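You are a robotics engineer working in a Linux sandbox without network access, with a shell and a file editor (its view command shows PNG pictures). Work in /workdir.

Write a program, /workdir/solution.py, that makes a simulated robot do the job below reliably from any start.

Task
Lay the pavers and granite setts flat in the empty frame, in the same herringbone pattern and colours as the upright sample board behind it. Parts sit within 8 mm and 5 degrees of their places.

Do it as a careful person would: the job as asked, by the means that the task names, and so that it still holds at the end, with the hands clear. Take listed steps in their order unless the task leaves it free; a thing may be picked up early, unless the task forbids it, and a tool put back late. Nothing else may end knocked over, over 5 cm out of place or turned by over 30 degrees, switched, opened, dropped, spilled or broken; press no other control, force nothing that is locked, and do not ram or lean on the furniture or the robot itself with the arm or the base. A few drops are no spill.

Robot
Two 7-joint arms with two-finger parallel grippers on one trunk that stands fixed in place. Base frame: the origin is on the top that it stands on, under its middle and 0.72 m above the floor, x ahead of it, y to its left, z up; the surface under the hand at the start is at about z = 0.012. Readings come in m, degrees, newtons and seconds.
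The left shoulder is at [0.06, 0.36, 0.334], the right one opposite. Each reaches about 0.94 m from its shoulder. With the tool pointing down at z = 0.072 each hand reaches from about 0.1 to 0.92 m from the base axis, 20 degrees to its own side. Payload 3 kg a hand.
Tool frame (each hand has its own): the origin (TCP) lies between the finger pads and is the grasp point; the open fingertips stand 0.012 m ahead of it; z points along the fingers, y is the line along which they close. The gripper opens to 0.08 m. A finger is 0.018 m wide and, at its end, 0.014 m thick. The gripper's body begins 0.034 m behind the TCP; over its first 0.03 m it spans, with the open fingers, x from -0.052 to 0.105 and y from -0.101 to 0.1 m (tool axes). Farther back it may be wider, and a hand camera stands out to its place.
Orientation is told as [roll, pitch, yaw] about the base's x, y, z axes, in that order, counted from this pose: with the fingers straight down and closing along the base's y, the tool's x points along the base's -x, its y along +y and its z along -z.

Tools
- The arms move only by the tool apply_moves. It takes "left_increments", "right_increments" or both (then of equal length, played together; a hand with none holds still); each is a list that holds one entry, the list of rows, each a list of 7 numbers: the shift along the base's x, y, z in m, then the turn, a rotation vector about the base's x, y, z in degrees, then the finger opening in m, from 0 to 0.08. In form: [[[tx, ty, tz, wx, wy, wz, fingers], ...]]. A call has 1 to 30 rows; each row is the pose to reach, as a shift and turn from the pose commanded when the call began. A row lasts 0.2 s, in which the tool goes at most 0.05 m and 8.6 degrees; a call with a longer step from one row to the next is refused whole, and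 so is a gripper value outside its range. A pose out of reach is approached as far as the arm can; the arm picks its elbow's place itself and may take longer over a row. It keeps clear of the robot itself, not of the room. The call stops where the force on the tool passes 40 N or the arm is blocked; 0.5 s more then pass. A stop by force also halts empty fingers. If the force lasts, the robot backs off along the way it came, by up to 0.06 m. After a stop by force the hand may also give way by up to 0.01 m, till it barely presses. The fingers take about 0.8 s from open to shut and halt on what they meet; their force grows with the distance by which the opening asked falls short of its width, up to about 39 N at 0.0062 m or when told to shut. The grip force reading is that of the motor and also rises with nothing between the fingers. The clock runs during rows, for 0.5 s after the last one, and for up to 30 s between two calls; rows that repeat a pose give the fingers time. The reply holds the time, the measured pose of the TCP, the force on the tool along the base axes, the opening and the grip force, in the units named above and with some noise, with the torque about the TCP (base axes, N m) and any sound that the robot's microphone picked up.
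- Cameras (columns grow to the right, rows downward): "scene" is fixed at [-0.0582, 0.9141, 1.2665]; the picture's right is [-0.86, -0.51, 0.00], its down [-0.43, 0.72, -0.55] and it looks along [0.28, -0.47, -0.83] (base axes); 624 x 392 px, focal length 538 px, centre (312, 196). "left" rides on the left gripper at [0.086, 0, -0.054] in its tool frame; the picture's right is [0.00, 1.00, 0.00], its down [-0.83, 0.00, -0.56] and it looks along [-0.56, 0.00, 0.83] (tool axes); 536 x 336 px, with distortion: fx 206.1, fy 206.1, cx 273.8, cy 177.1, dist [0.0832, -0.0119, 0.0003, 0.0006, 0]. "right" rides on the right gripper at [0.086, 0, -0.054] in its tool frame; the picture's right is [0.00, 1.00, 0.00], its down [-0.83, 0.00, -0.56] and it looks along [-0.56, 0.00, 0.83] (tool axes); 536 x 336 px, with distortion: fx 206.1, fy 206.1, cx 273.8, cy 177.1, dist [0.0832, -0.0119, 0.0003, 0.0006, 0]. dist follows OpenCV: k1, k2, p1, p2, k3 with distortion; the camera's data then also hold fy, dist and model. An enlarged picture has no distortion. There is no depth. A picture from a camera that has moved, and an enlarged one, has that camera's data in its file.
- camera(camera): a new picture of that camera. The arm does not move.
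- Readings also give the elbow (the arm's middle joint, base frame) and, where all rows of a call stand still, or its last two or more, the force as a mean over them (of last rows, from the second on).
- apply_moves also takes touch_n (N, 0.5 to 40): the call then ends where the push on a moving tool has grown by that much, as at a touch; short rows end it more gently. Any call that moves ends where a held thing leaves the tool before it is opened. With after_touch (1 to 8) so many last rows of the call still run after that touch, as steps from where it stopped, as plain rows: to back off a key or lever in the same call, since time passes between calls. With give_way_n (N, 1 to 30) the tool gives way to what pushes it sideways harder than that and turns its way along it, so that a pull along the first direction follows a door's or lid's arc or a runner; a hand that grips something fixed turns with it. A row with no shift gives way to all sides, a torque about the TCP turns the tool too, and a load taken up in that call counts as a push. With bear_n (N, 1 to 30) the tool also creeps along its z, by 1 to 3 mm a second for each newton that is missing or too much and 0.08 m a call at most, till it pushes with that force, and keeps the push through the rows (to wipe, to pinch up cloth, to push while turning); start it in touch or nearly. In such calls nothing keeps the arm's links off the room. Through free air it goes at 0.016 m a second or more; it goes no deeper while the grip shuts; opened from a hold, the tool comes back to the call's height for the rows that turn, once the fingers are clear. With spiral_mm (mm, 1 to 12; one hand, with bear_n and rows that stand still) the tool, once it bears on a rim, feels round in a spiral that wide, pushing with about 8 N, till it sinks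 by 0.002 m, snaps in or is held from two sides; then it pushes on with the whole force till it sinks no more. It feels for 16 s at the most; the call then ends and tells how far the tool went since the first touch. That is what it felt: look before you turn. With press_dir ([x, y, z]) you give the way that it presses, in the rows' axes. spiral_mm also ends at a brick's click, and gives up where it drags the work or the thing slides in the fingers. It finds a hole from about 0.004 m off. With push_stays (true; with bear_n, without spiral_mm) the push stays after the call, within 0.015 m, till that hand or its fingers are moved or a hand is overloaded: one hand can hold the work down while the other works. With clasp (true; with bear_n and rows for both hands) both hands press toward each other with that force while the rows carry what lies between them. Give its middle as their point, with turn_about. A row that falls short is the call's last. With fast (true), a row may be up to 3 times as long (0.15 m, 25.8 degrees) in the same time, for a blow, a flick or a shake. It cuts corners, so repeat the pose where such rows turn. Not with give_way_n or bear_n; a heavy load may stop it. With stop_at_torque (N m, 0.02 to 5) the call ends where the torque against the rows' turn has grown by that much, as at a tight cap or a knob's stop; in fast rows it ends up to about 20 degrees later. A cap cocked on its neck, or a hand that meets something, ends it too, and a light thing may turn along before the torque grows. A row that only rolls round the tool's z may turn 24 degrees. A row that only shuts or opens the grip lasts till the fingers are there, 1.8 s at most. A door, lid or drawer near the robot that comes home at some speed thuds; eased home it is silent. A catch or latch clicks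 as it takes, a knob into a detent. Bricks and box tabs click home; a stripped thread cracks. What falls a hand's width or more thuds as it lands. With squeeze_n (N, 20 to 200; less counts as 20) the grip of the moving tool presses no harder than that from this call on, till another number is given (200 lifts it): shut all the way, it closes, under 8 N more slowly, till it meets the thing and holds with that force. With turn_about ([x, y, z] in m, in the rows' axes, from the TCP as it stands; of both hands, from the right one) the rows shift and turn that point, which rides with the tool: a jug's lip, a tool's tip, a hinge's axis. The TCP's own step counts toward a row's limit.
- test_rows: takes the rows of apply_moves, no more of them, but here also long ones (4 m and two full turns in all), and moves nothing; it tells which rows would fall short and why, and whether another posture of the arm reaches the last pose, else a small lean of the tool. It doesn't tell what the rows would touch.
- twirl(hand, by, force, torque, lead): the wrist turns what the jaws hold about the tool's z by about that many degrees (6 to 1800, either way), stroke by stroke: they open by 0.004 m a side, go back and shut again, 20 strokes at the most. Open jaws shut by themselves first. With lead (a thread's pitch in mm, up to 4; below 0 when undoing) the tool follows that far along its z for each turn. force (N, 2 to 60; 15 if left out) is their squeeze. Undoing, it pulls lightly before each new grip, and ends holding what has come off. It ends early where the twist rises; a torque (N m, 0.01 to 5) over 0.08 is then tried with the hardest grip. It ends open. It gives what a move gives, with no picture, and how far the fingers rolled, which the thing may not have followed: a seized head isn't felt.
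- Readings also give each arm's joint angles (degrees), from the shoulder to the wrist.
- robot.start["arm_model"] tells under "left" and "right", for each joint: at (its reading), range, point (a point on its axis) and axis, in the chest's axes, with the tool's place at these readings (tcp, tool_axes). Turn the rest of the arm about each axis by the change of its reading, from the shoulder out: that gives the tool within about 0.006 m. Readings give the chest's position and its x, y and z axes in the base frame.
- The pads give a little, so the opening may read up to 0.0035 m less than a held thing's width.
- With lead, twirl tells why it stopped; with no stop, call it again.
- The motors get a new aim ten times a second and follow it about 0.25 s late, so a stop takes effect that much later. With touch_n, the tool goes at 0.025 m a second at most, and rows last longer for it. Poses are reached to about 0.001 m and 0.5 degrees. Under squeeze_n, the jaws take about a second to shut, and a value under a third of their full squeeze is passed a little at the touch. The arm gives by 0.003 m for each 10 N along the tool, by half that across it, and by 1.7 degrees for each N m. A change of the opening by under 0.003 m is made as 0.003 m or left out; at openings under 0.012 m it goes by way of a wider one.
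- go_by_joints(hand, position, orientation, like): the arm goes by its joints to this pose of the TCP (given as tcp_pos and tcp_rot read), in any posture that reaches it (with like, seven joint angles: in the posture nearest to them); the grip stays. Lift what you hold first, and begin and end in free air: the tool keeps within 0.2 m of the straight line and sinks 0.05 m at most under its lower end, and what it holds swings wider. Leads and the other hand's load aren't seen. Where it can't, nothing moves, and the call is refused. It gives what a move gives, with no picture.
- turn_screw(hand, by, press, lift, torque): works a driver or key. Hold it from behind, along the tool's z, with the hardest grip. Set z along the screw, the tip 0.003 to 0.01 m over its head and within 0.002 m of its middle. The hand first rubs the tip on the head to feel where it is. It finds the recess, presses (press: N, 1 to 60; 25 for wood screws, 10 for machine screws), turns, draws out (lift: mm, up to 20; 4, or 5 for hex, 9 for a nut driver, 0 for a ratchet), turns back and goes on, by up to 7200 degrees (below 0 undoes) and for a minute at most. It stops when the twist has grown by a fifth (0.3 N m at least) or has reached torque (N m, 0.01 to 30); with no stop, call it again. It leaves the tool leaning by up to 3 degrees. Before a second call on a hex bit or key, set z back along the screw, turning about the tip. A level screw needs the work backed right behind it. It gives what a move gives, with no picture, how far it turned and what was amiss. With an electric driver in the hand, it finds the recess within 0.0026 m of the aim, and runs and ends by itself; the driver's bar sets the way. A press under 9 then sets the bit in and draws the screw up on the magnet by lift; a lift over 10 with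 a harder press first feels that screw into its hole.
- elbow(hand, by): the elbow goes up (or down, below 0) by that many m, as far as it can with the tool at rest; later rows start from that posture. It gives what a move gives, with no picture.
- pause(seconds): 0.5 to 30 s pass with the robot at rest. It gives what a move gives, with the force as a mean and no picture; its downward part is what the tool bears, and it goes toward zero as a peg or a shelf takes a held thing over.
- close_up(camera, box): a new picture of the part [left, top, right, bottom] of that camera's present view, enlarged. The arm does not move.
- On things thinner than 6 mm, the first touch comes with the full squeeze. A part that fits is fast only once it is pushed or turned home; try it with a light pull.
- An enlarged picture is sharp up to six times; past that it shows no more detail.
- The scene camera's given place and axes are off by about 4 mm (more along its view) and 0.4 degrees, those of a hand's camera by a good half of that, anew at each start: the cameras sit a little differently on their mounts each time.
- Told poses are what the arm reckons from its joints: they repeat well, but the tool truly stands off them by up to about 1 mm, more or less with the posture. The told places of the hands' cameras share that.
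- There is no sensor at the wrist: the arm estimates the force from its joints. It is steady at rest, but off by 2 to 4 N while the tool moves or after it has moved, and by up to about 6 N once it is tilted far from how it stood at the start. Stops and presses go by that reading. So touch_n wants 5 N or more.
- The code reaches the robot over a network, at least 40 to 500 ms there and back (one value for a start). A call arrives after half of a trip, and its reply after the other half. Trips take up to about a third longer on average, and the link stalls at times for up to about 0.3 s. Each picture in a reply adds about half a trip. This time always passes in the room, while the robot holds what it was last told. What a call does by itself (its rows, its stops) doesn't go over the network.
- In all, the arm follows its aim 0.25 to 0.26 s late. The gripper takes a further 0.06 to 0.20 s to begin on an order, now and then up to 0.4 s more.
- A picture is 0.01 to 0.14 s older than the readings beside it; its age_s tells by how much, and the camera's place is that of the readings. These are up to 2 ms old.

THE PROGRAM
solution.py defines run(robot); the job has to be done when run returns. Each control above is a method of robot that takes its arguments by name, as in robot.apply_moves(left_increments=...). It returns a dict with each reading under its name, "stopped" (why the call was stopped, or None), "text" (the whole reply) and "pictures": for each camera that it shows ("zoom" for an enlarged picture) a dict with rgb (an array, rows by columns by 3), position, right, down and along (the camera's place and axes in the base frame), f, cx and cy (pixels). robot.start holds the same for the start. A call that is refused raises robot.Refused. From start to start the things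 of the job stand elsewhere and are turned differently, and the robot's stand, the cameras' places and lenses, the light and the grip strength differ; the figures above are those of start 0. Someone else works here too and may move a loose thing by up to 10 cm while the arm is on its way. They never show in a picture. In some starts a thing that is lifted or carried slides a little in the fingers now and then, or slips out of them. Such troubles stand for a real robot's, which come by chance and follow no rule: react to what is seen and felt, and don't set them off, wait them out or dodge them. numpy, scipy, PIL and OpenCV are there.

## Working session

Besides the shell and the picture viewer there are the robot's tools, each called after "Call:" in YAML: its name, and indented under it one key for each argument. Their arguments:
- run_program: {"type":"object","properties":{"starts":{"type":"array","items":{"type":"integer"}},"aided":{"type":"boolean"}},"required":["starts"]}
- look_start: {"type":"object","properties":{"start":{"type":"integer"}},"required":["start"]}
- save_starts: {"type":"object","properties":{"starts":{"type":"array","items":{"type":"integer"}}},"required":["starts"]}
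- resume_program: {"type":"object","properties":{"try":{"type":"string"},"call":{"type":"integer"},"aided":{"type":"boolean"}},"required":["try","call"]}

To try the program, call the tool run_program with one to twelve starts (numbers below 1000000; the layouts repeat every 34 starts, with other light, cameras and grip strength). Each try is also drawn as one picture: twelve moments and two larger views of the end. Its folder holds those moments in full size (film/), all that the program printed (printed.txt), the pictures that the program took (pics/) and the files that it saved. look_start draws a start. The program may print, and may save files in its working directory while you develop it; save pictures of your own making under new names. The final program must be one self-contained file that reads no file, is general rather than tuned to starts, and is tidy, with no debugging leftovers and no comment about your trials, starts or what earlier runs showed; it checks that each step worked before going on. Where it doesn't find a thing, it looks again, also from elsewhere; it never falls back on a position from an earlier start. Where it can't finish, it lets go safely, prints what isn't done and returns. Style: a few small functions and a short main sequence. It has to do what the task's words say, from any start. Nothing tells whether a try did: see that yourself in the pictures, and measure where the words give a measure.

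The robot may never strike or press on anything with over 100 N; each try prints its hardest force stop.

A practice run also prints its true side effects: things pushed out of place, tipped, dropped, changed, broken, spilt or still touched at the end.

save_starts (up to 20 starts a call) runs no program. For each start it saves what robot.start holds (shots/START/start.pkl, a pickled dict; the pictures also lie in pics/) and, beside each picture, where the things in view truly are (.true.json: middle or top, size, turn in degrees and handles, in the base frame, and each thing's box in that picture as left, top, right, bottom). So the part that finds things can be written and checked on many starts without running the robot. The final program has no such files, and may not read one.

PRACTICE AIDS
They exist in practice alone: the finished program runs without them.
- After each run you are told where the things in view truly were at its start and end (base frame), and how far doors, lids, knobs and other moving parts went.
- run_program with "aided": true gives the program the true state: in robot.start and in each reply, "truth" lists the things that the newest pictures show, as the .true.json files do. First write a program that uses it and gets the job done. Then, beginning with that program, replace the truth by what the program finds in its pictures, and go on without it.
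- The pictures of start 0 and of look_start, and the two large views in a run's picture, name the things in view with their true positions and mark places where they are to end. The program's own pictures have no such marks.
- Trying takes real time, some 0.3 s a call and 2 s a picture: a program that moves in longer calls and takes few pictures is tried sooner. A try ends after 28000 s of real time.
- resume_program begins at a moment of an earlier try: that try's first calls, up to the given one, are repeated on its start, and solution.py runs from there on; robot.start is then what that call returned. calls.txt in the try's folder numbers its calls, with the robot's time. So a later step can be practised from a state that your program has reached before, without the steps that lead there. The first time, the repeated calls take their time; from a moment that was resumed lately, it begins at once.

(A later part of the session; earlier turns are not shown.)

View /workdir/tmp/m1.png

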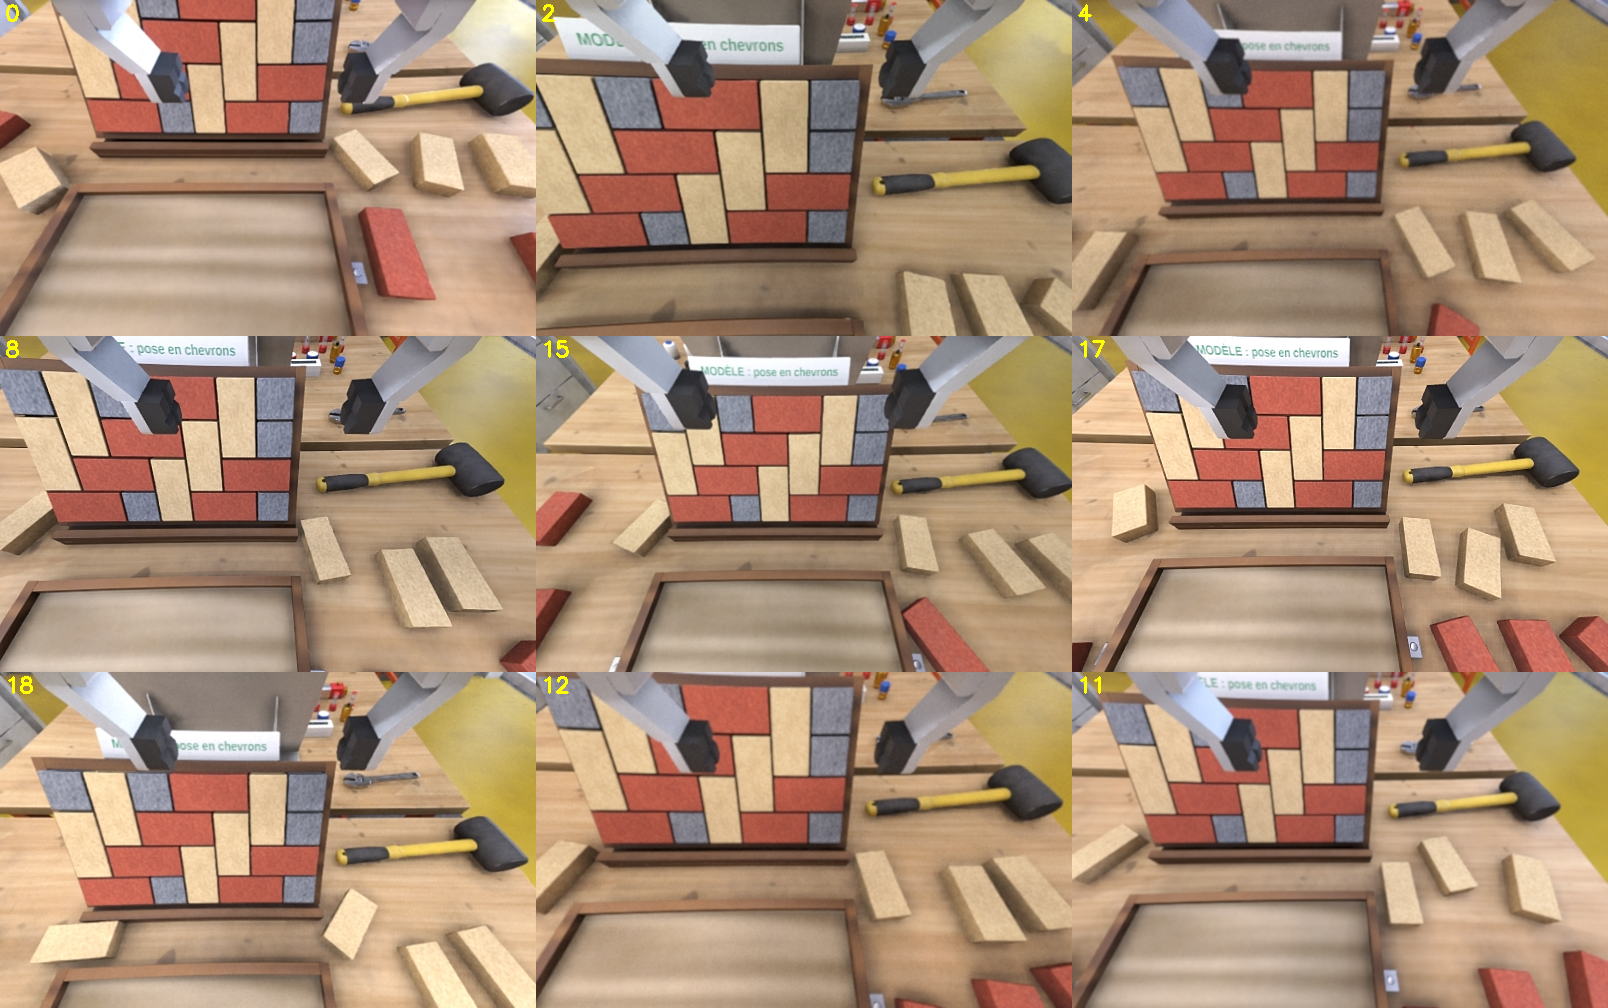

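View /workdir/tmp/m2.png

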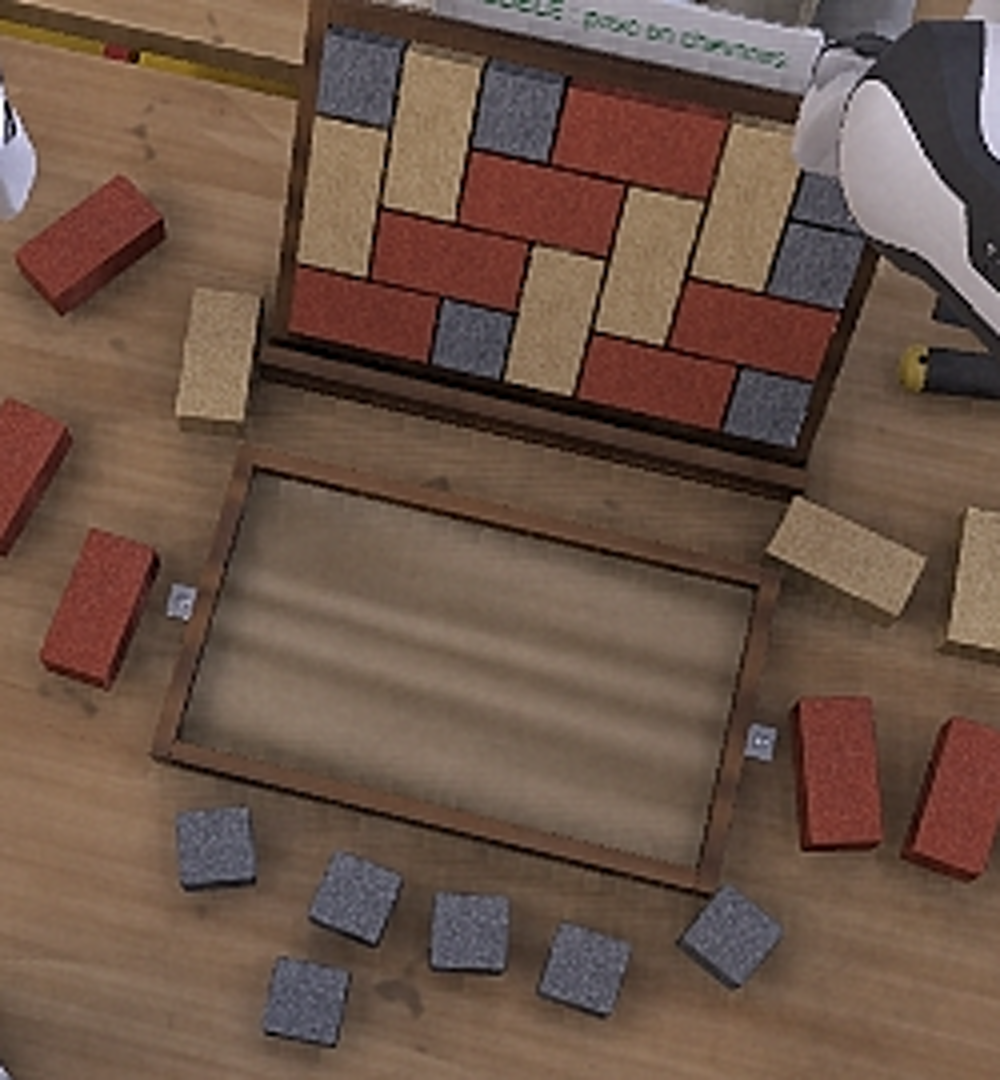

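```bash
cd /workdir; cat > solution.py <<'E'
import numpy as np, time
from scipy.spatial.transform import Rotation as Rot

def move(robot, st, hand, pos, rpy, w, **kw):
    p0=np.array(st[hand+'_tcp_pos']); R0=Rot.from_euler('xyz',st[hand+'_tcp_rot'],degrees=True)
    R1=Rot.from_euler('xyz',rpy,degrees=True)
    d=np.array(pos)-p0; rv=(R1*R0.inv()).as_rotvec(degrees=True)
    n=int(max(1,np.ceil(np.linalg.norm(d)/0.04),np.ceil(np.linalg.norm(rv)/8)))
    rows=[[*(d*(i+1)/n),*(rv*(i+1)/n),w] for i in range(n)]
    r=robot.apply_moves(**{hand+'_increments':[[[float(x) for x in q] for q in rows]]},**kw)
    print(hand,pos,rpy,'->',r['text'],list(r.get('pictures',{})))
    return r

def run(robot):
    st=robot.start
    print(st.get('truth'))
    st=move(robot,st,'left',[0.40,0.50,0.30],[0,0,0],0.08)
    st=move(robot,st,'right',[0.42,0.15,0.30],[0,0,0],0.08)
    r=robot.camera(camera='right'); print(r['text'], r.keys())
    r=robot.close_up(camera='right',box=[134,0,402,168]); print(r['text'],{k:(v if k!='rgb' else v.shape) for k,v in r['pictures']['zoom'].items()})
    r=robot.close_up(camera='right',box=[0,0,536,336]); print(r['text'],{k:(v if k!='rgb' else v.shape) for k,v in r['pictures']['zoom'].items()})
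    r=robot.close_up(camera='right',box=[100,100,200,200]); print(r['text'],{k:(v if k!='rgb' else v.shape) for k,v in r['pictures']['zoom'].items()})
    st=move(robot,st,'right',[0.36,0.15,0.28],[0,30,0],0.08)
    r=robot.camera(camera='right')
    r=robot.camera(camera='scene')
    st=move(robot,st,'right',[0.42,0.15,0.10],[0,0,0],0.0)
    r=robot.camera(camera='right')
    st=move(robot,st,'right',[0.42,0.15,0.04],[0,0,0],0.0)
    st=move(robot,st,'right',[0.42,0.15,0.005],[0,0,0],0.0,touch_n=6)
    print(robot.pause(seconds=1)['text'])
    st=move(robot,st,'right',[0.42,0.15,0.20],[0,0,0],0.08)
    st=move(robot,st,'right',[0.42,0.15,0.20],[0,0,90],0.08)
    r=robot.camera(camera='right')
E
```

```text
(no output)
```

Call:
run_program:
  starts: [0]
  aided: true

```text
start 0: the program ran to its end; ended at 16 s after 17 calls; force stops 0; side effects: none; picture: runs/003_start0/film.png
truly, at the start (base frame, m): granite sett middle [0.221, 0.184, 0.015], turned 72.0 degrees; beige paver middle [0.586, -0.324, 0.015], turned -10.0 degrees; beige paver middle [0.595, -0.106, 0.015], turned 25.0 degrees; granite sett middle [0.254, 0.102, 0.015], turned -92.0 degrees; red paver middle [0.415, 0.505, 0.015], turned 1.0 degrees; red paver middle [0.639, 0.537, 0.015], turned -15.0 degrees; red paver middle [0.347, 0.405, 0.015], turned 30.0 degrees; red paver middle [0.451, -0.104, 0.015], turned -2.0 degrees; granite sett middle [0.199, 0.262, 0.015], turned -104.0 degrees; beige paver middle [0.375, 0.606, 0.015], turned -37.0 degrees; beige paver middle [0.557, 0.41, 0.015], turned 47.0 degrees; beige paver middle [0.586, -0.219, 0.015], turned -18.0 degrees; granite sett middle [0.235, 0.401, 0.015], turned -74.0 degrees; red paver middle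 [0.422, -0.29, 0.015], turned -7.0 degrees; red paver middle [0.299, -0.137, 0.015], turned -26.0 degrees; granite sett middle [0.25, -0.05, 0.015], turned -90.0 degrees
truly, at the end (base frame, m): granite sett middle [0.221, 0.184, 0.015], turned 72.0 degrees; beige paver middle [0.595, -0.106, 0.015], turned 25.0 degrees; granite sett middle [0.254, 0.102, 0.015], turned -92.0 degrees; red paver middle [0.415, 0.505, 0.015], turned 1.0 degrees; red paver middle [0.639, 0.537, 0.015], turned -15.0 degrees; red paver middle [0.347, 0.405, 0.015], turned 30.0 degrees; red paver middle [0.451, -0.104, 0.015], turned -2.0 degrees; granite sett middle [0.199, 0.262, 0.015], turned -104.0 degrees; beige paver middle [0.375, 0.606, 0.015], turned -37.0 degrees; beige paver middle [0.557, 0.41, 0.015], turned 47.0 degrees; beige paver middle [0.586, -0.219, 0.015], turned -18.0 degrees; granite sett middle [0.226, 0.022, 0.015], turned -109.0 degrees; granite sett middle [0.235, 0.401, 0.015], turned -74.0 degrees; red paver middle [0.422, -0.29, 0.015], turned -7.0 degrees; red paver middle [0.299, -0.137, 0.015], turned -26.0 degrees
ged by as much as was asked; the commanded pose now lies on the row's line, as far along as the tool got []
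clock: 11.4
left_tcp_pos: [0.3992, 0.5003, 0.2998]
left_tcp_rot: [0.0, 0.0, 0.0]
left_contact_force: [-0.4, -3.8, -0.2]
left_mean force: [-0.44, -3.81, -0.2]
left_wrist_torque: [0.37, 0.15, -0.04]
left_width: 0.08
left_finger_force: 0.0
left_joint angles: [12.8, -36.0, -34.0, 152.6, -22.2, 60.4, -4.4]
left_elbow: [-0.0569, 0.4341, 0.6297]
right_tcp_pos: [0.4203, 0.1496, 0.0249]
right_tcp_rot: [-0.1, -0.1, 0.1]
right_contact_force: [-0.2, 1.5, 2.0]
right_mean force: [-0.21, 1.32, 2.08]
right_wrist_torque: [0.16, 0.03, 0.03]
right_width: 0.0
right_finger_force: 20.3
right_joint angles: [51.5, 40.8, 3.2, 108.4, -4.4, 30.8, 57.6]
right_elbow: [0.224, -0.1469, 0.519]
chest position: [-0.0001, -0.0002, 0.334]
chest axes: [[1.0, 0.0, 0.0], [0.0, 1.0, 0.0], [0.0, 0.0, 1.0]]
right [0.42, 0.15, 0.2] [0, 0, 0] -> clock: 13.0
left_tcp_pos: [0.3992, 0.5003, 0.2998]
left_tcp_rot: [0.0, 0.0, 0.0]
left_contact_force: [-0.2, -3.8, -0.3]
left_wrist_torque: [0.36, 0.17, -0.03]
left_width: 0.08
left_finger_force: 0.1
left_joint angles: [12.8, -36.0, -34.0, 152.6, -22.2, 60.4, -4.4]
left_elbow: [-0.0569, 0.4341, 0.6297]
right_tcp_pos: [0.419, 0.1497, 0.2]
right_tcp_rot: [-0.1, 0.0, -0.3]
right_contact_force: [0.6, 1.0, -1.4]
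right_wrist_torque: [-0.03, 0.22, -0.12]
right_width: 0.08
right_finger_force: 0.0
right_joint angles: [50.3, 21.6, 4.9, 109.7, -2.5, 48.9, 56.9]
right_elbow: [0.1781, -0.207, 0.5981]
right joints allow a turn about the tool's z of: [70.0, -300.0]
chest position: [-0.0001, -0.0002, 0.334]
chest axes: [[1.0, 0.0, 0.0], [0.0, 1.0, 0.0], [0.0, 0.0, 1.0]] []
right [0.42, 0.15, 0.2] [0, 0, 90] -> clock: 16.0
left_tcp_pos: [0.3992, 0.5003, 0.2998]
left_tcp_rot: [0.0, 0.0, 0.0]
left_contact_force: [-0.3, -3.7, -0.3]
left_wrist_torque: [0.36, 0.17, -0.04]
left_width: 0.08
left_finger_force: 0.0
left_joint angles: [12.8, -36.0, -34.0, 152.6, -22.2, 60.4, -4.4]
left_elbow: [-0.0569, 0.4341, 0.6297]
right_tcp_pos: [0.4208, 0.1501, 0.1996]
right_tcp_rot: [-0.4, 0.0, 90.2]
right_contact_force: [-1.5, -0.2, 0.0]
right_wrist_torque: [0.09, -0.04, -0.03]
right_width: 0.08
right_finger_force: 0.1
right_joint angles: [37.3, 22.7, 18.8, 109.5, -9.9, 49.1, -28.9]
right_elbow: [0.198, -0.221, 0.595]
right joints allow a turn about the tool's z of: [160.0, -210.0]
chest position: [-0.0001, -0.0002, 0.334]
chest axes: [[1.0, 0.0, 0.0], [0.0, 1.0, 0.0], [0.0, 0.0, 1.0]] []
```

```bash
cd /workdir; ls runs/003_start0 runs/003_start0/pics; cat runs/003_start0/calls.txt; grep -v -E "^(left_|chest|right_(elbow|joint|wrist))" runs/003_start0/printed.txt | cut -c1-700 | tail -n +2 | head -90
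```

```text
runs/003_start0:
calls.txt
film
film.png
pics
printed.txt
solution.py

runs/003_start0/pics:
000_left.json
000_left.png
000_right.json
000_right.png
000_scene.json
000_scene.png
003_right.json
003_right.png
004_zoom.json
004_zoom.png
005_zoom.json
005_zoom.png
006_zoom.json
006_zoom.png
008_right.json
008_right.png
010_scene.json
010_scene.png
012_right.json
012_right.png
019_right.json
019_right.png
1 1.7 s apply_moves
2 3.0 s apply_moves
3 3.0 s camera
4 3.2 s close_up
5 3.3 s close_up
6 3.5 s close_up
7 4.9 s apply_moves
8 5.0 s camera
9 5.2 s camera
10 7.0 s apply_moves
11 7.2 s camera
12 8.2 s apply_moves
13 9.8 s apply_moves
14 11.4 s pause
15 13.0 s apply_moves
16 16.0 s apply_moves
17 16.1 s camera
left [0.4, 0.5, 0.3] [0, 0, 0] -> clock: 1.7
right_tcp_pos: [0.4803, 0.0644, 0.2536]
right_tcp_rot: [0.0, 0.0, 0.0]
right_contact_force: [0.4, -0.1, 0.6]
right_width: 0.08
right_finger_force: 0.1
left joints allow a turn about the tool's z of: [240.0, -190.0]
right [0.42, 0.15, 0.3] [0, 0, 0] -> clock: 3.0
right_tcp_pos: [0.4196, 0.1505, 0.3002]
right_tcp_rot: [-0.1, -0.1, 0.0]
right_contact_force: [-0.4, -0.7, 1.0]
right_width: 0.08
right_finger_force: 0.0
right joints allow a turn about the tool's z of: [60.0, -270.0]
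taken dict_keys(['stopped', 'text', 'taken', 'truth', 'pictures'])
2.06 times; it has an f, cx and cy of its own {'position': array([0.3348, 0.1504, 0.3547]), 'right': array([-6.e-04,  1.e+00, -3.e-04]), 'down': array([8.266e-01, 6.000e-04, 5.628e-01]), 'along': array([ 5.628e-01,  1.000e-04, -8.266e-01]), 'f': 425.1, 'cx': 279.1, 'cy': 348.9, 'age_s': 0.118, 'rgb': (332, 536, 3)}
1.03 times; it has an f, cx and cy of its own {'position': array([0.3349, 0.1503, 0.3548]), 'right': array([-6.e-04,  1.e+00,  2.e-04]), 'down': array([8.267e-01, 4.000e-04, 5.627e-01]), 'along': array([ 5.627e-01,  5.000e-04, -8.267e-01]), 'f': 213.0, 'cx': 273.2, 'cy': 174.3, 'age_s': 0.101, 'rgb': (332, 536, 3)}
3.38 times; it has an f, cx and cy of its own {'position': array([0.335 , 0.1502, 0.3548]), 'right': array([-6.e-04,  1.e+00,  4.e-04]), 'down': array([8.267e-01, 2.000e-04, 5.626e-01]), 'along': array([ 5.626e-01,  6.000e-04, -8.267e-01]), 'f': 695.8, 'cx': 670.0, 'cy': 255.2, 'age_s': 0.117, 'rgb': (332, 536, 3)}
right [0.36, 0.15, 0.28] [0, 30, 0] -> clock: 4.9
right_tcp_pos: [0.3603, 0.15, 0.2802]
right_tcp_rot: [0.1, 30.0, 0.1]
right_contact_force: [0.1, -1.4, -0.6]
right_width: 0.08
right_finger_force: 0.1
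right joints allow a turn about the tool's z of: [70.0, -300.0]
right [0.42, 0.15, 0.1] [0, 0, 0] -> clock: 7.0
right_tcp_pos: [0.4201, 0.1498, 0.1003]
right_tcp_rot: [0.4, 0.2, 0.1]
right_contact_force: [-1.3, 0.1, 0.6]
right_width: 0.0
right_finger_force: 19.9
right joints allow a turn about the tool's z of: [90.0, -300.0]
right [0.42, 0.15, 0.04] [0, 0, 0] -> clock: 8.2
right_tcp_pos: [0.4203, 0.15, 0.0402]
right_tcp_rot: [0.0, -0.1, 0.1]
right_contact_force: [-0.3, 0.9, -1.3]
right_width: 0.0
right_finger_force: 20.1
right joints allow a turn about the tool's z of: [100.0, -300.0]
right [0.42, 0.15, 0.005] [0, 0, 0] -> clock: 9.8
right_tcp_pos: [0.4204, 0.1497, 0.0249]
right_tcp_rot: [-0.1, -0.1, 0.1]
right_contact_force: [-0.4, 1.1, 2.3]
right_width: 0.0
right_finger_force: 19.9
right joints allow a turn about the tool's z of: [100.0, -300.0]
stopped in row 1 (right hand): the force on the tool changed by as much as was asked; the commanded pose now lies on the row's line, as far along as the tool got []
clock: 11.4
right_tcp_pos: [0.4203, 0.1496, 0.0249]
right_tcp_rot: [-0.1, -0.1, 0.1]
right_contact_force: [-0.2, 1.5, 2.0]
right_mean force: [-0.21, 1.32, 2.08]
right_width: 0.0
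right_finger_force: 20.3
right [0.42, 0.15, 0.2] [0, 0, 0] -> clock: 13.0
right_tcp_pos: [0.419, 0.1497, 0.2]
right_tcp_rot: [-0.1, 0.0, -0.3]
right_contact_force: [0.6, 1.0, -1.4]
right_width: 0.08
right_finger_force: 0.0
right joints allow a turn about the tool's z of: [70.0, -300.0]
right [0.42, 0.15, 0.2] [0, 0, 90] -> clock: 16.0
right_tcp_pos: [0.4208, 0.1501, 0.1996]
right_tcp_rot: [-0.4, 0.0, 90.2]
right_contact_force: [-1.5, -0.2, 0.0]
right_width: 0.08
right_finger_force: 0.1
right joints allow a turn about the tool's z of: [160.0, -210.0]
```

View /workdir/runs/003_start0/film.png

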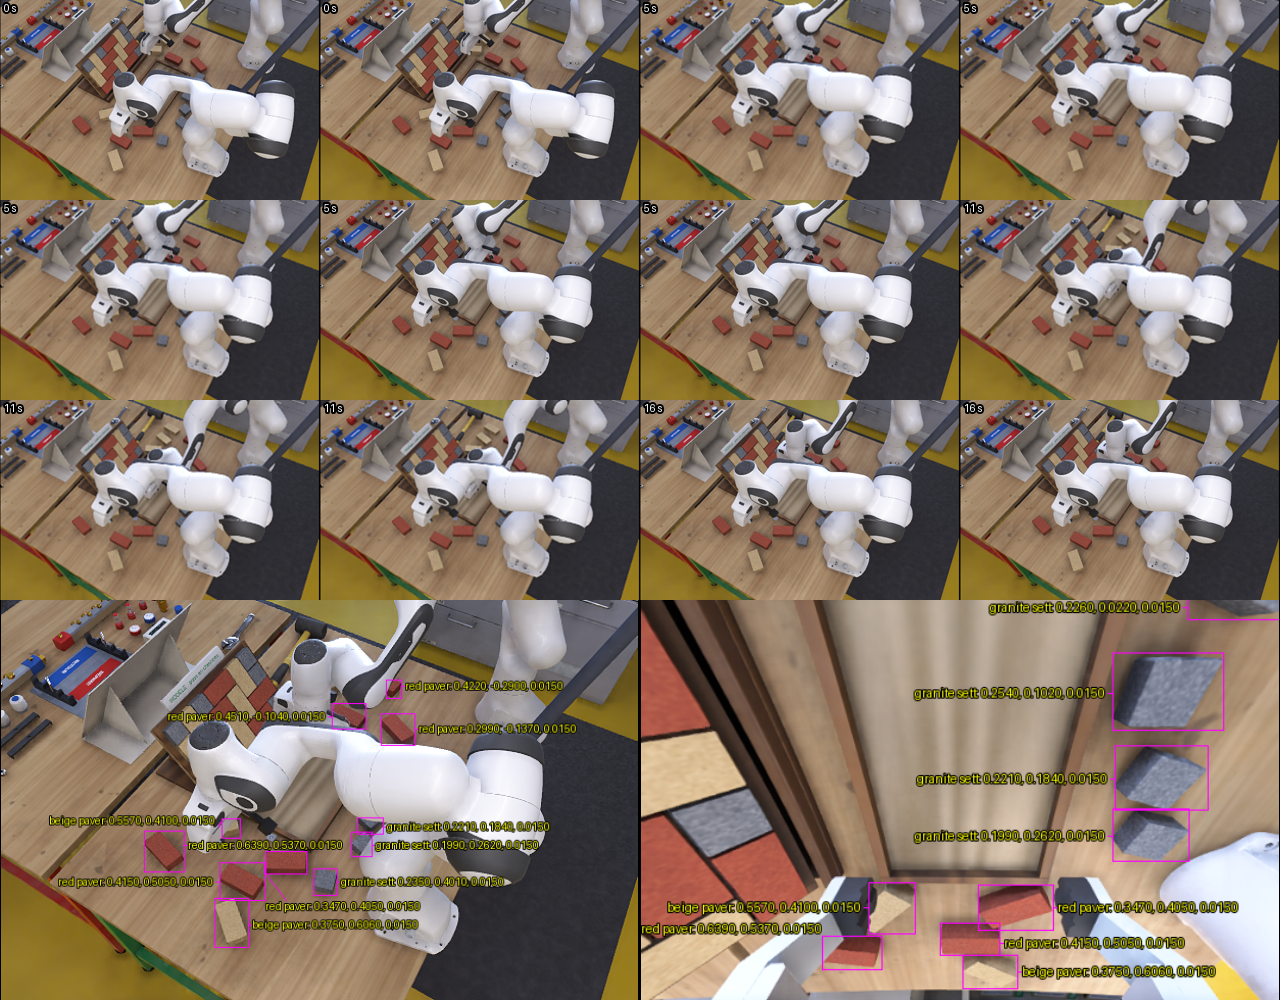

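```bash
cd /workdir; python3 -c "
import cv2,numpy as np
P='runs/003_start0/pics/'
ims=[cv2.resize(cv2.imread(P+n+'.png'),(804,504),interpolation=cv2.INTER_CUBIC) for n in ['003_right','004_zoom','005_zoom','006_zoom','008_right','012_right']]
cv2.imwrite('tmp/m1.png',np.vstack([np.hstack(ims[i:i+2]) for i in (0,2,4)]))
"; cat runs/003_start0/pics/006_zoom.json; head -c 600 runs/003_start0/printed.txt
```

```text
{"position": [0.335, 0.1502, 0.3548], "right": [-0.0006, 1.0, 0.0004], "down": [0.8267, 0.0002, 0.5626], "along": [0.5626, 0.0006, -0.8267], "f": 695.8, "cx": 670.0, "cy": 255.2, "age_s": 0.117}[{'name': 'granite sett', 'centre': [0.221, 0.184, 0.015], 'size': [0.05, 0.05, 0.03], 'yaw': 72.0, 'tilt': 0, 'foot_top_z': [0.0, 0.03]}, {'name': 'beige paver', 'centre': [0.586, -0.324, 0.015], 'size': [0.102, 0.05, 0.03], 'yaw': -10.0, 'tilt': 0, 'foot_top_z': [0.0, 0.03]}, {'name': 'beige paver', 'centre': [0.595, -0.106, 0.015], 'size': [0.102, 0.05, 0.03], 'yaw': 25.0, 'tilt': 0, 'foot_top_z': [0.0, 0.03]}, {'name': 'granite sett', 'centre': [0.254, 0.102, 0.015], 'size': [0.05, 0.05, 0.03], 'yaw': -92.0, 'tilt': 0, 'foot_top_z': [0.0, 0.03]}, {'name': 'red paver', 'centre': [0.415, 0.5
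```

View /workdir/tmp/m1.png

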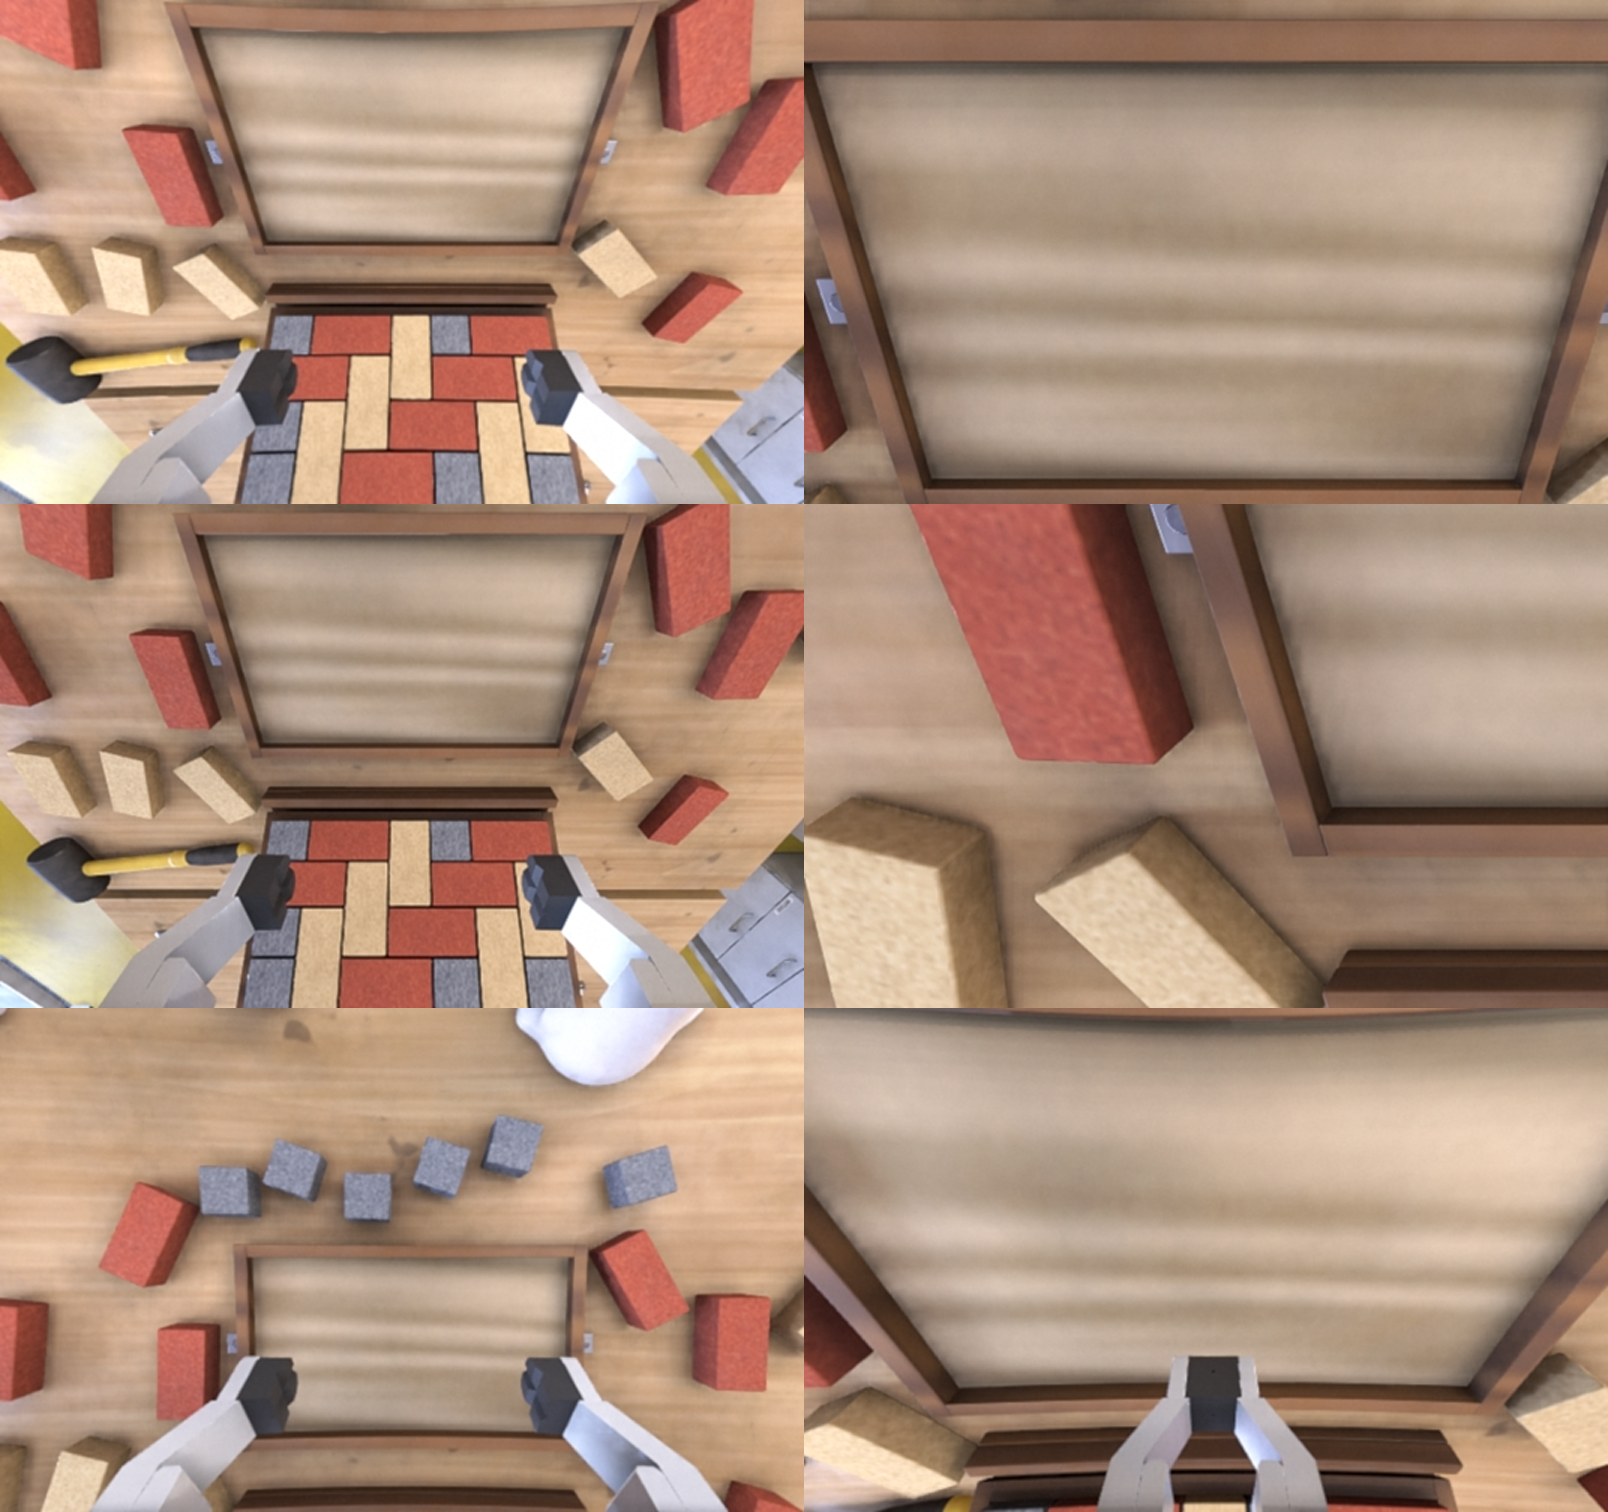

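```bash
cd /workdir; cat > tmp/u.py <<'E'
import cv2,numpy as np,json,glob,os
def load(path):
    d=json.load(open(path+'.json'))
    d={k:(np.array(v) if isinstance(v,list) else v) for k,v in d.items()}
    d['rgb']=cv2.imread(path+'.png')[:,:,::-1].copy()
    return d
def proj(p,X):
    R=np.array([p['right'],p['down'],p['along']])
    c=(X-p['position'])@R.T
    x,y=c[...,0]/c[...,2],c[...,1]/c[...,2]
    if 'dist' in p:
        k1,k2,p1,p2,k3=p['dist']; r2=x*x+y*y
        g=1+k1*r2+k2*r2**2+k3*r2**3
        x,y=x*g+2*p1*x*y+p2*(r2+2*x*x),y*g+p1*(r2+2*y*y)+2*p2*x*y
    return np.stack([p['f']*x+p['cx'],p.get('fy',p['f'])*y+p['cy']],-1)
def rect(p,z,x0,x1,y0,y1,s=0.0005):
    xs=np.arange(x1,x0,-s); ys=np.arange(y1,y0,-s)
    X=np.stack(np.broadcast_arrays(xs[:,None],ys[None,:],z),-1)
    uv=proj(p,X).astype(np.float32)-0.5
    return cv2.remap(p['rgb'],uv[...,0],uv[...,1],cv2.INTER_CUBIC)
E
cat > tmp/a.py <<'E'
from u import *
P='runs/003_start0/pics/'
a=load(P+'003_right');b=load(P+'008_right');c=load(P+'004_zoom')
ims=[rect(p,0.024,0.28,0.57,-0.08,0.38) for p in (a,b,c,load(P+'012_right'))]
cv2.imwrite('tmp/m1.png',np.vstack([np.hstack(ims[:2]),np.hstack(ims[2:])])[:,:,::-1])
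E
PYTHONPATH=tmp python3 tmp/a.py
```

```text
Traceback (most recent call last):
  File "/workdir/tmp/a.py", line 1, in <module>
    from u import *
  File "/workdir/tmp/u.py", line 1, in <module>
    import cv2,numpy as np,json,glob,os
ModuleNotFoundError: No module named 'cv2'
```

View /workdir/tmp/m1.png

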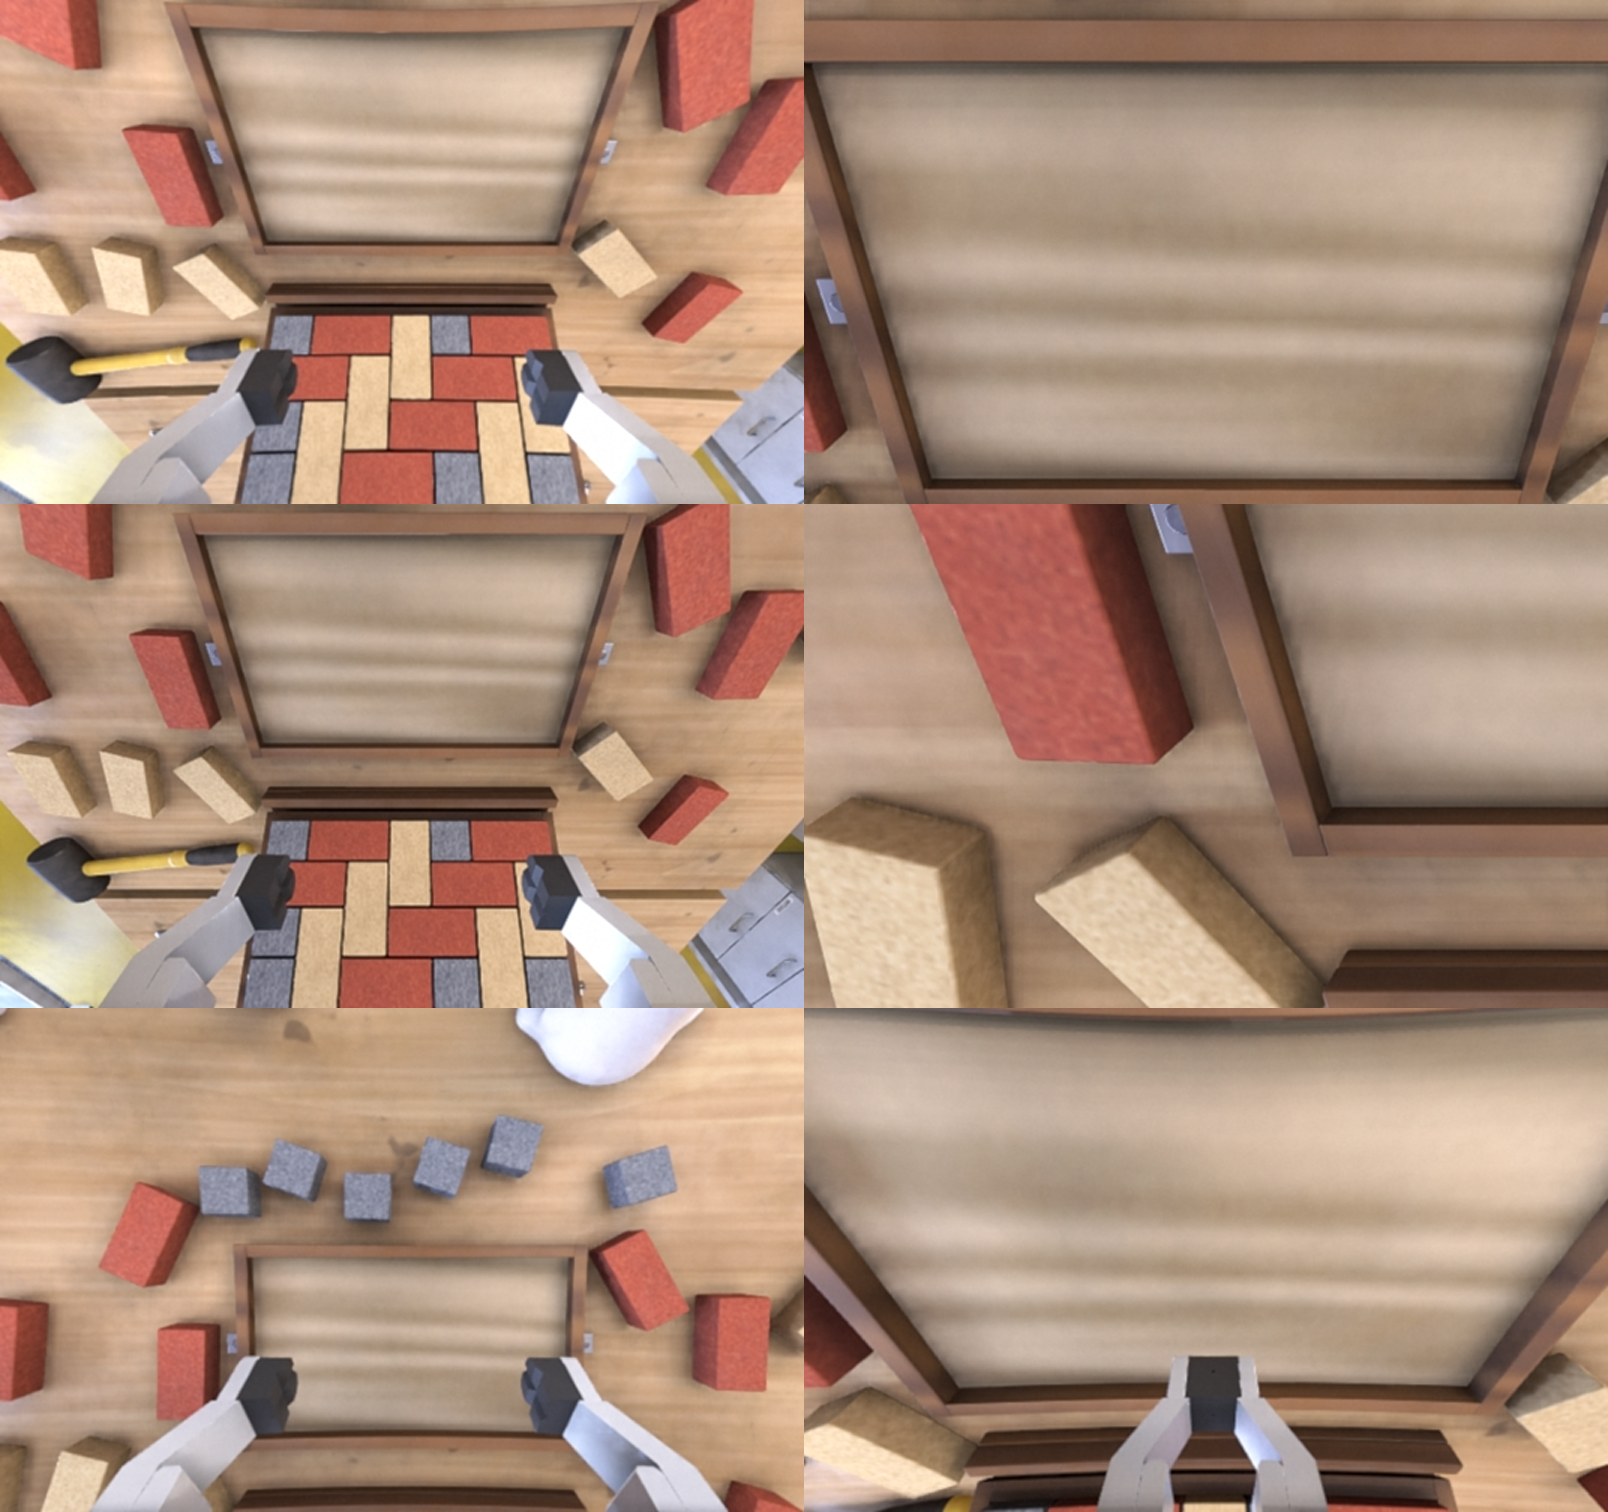

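```bash
cd /workdir; echo $PYTHONPATH; python3 tmp/a.py; python3 -c "import cv2,scipy,numpy;print(cv2.__version__,scipy.__version__,numpy.__version__)"
```

```text
4.12.0 1.16.1 2.3.5
```

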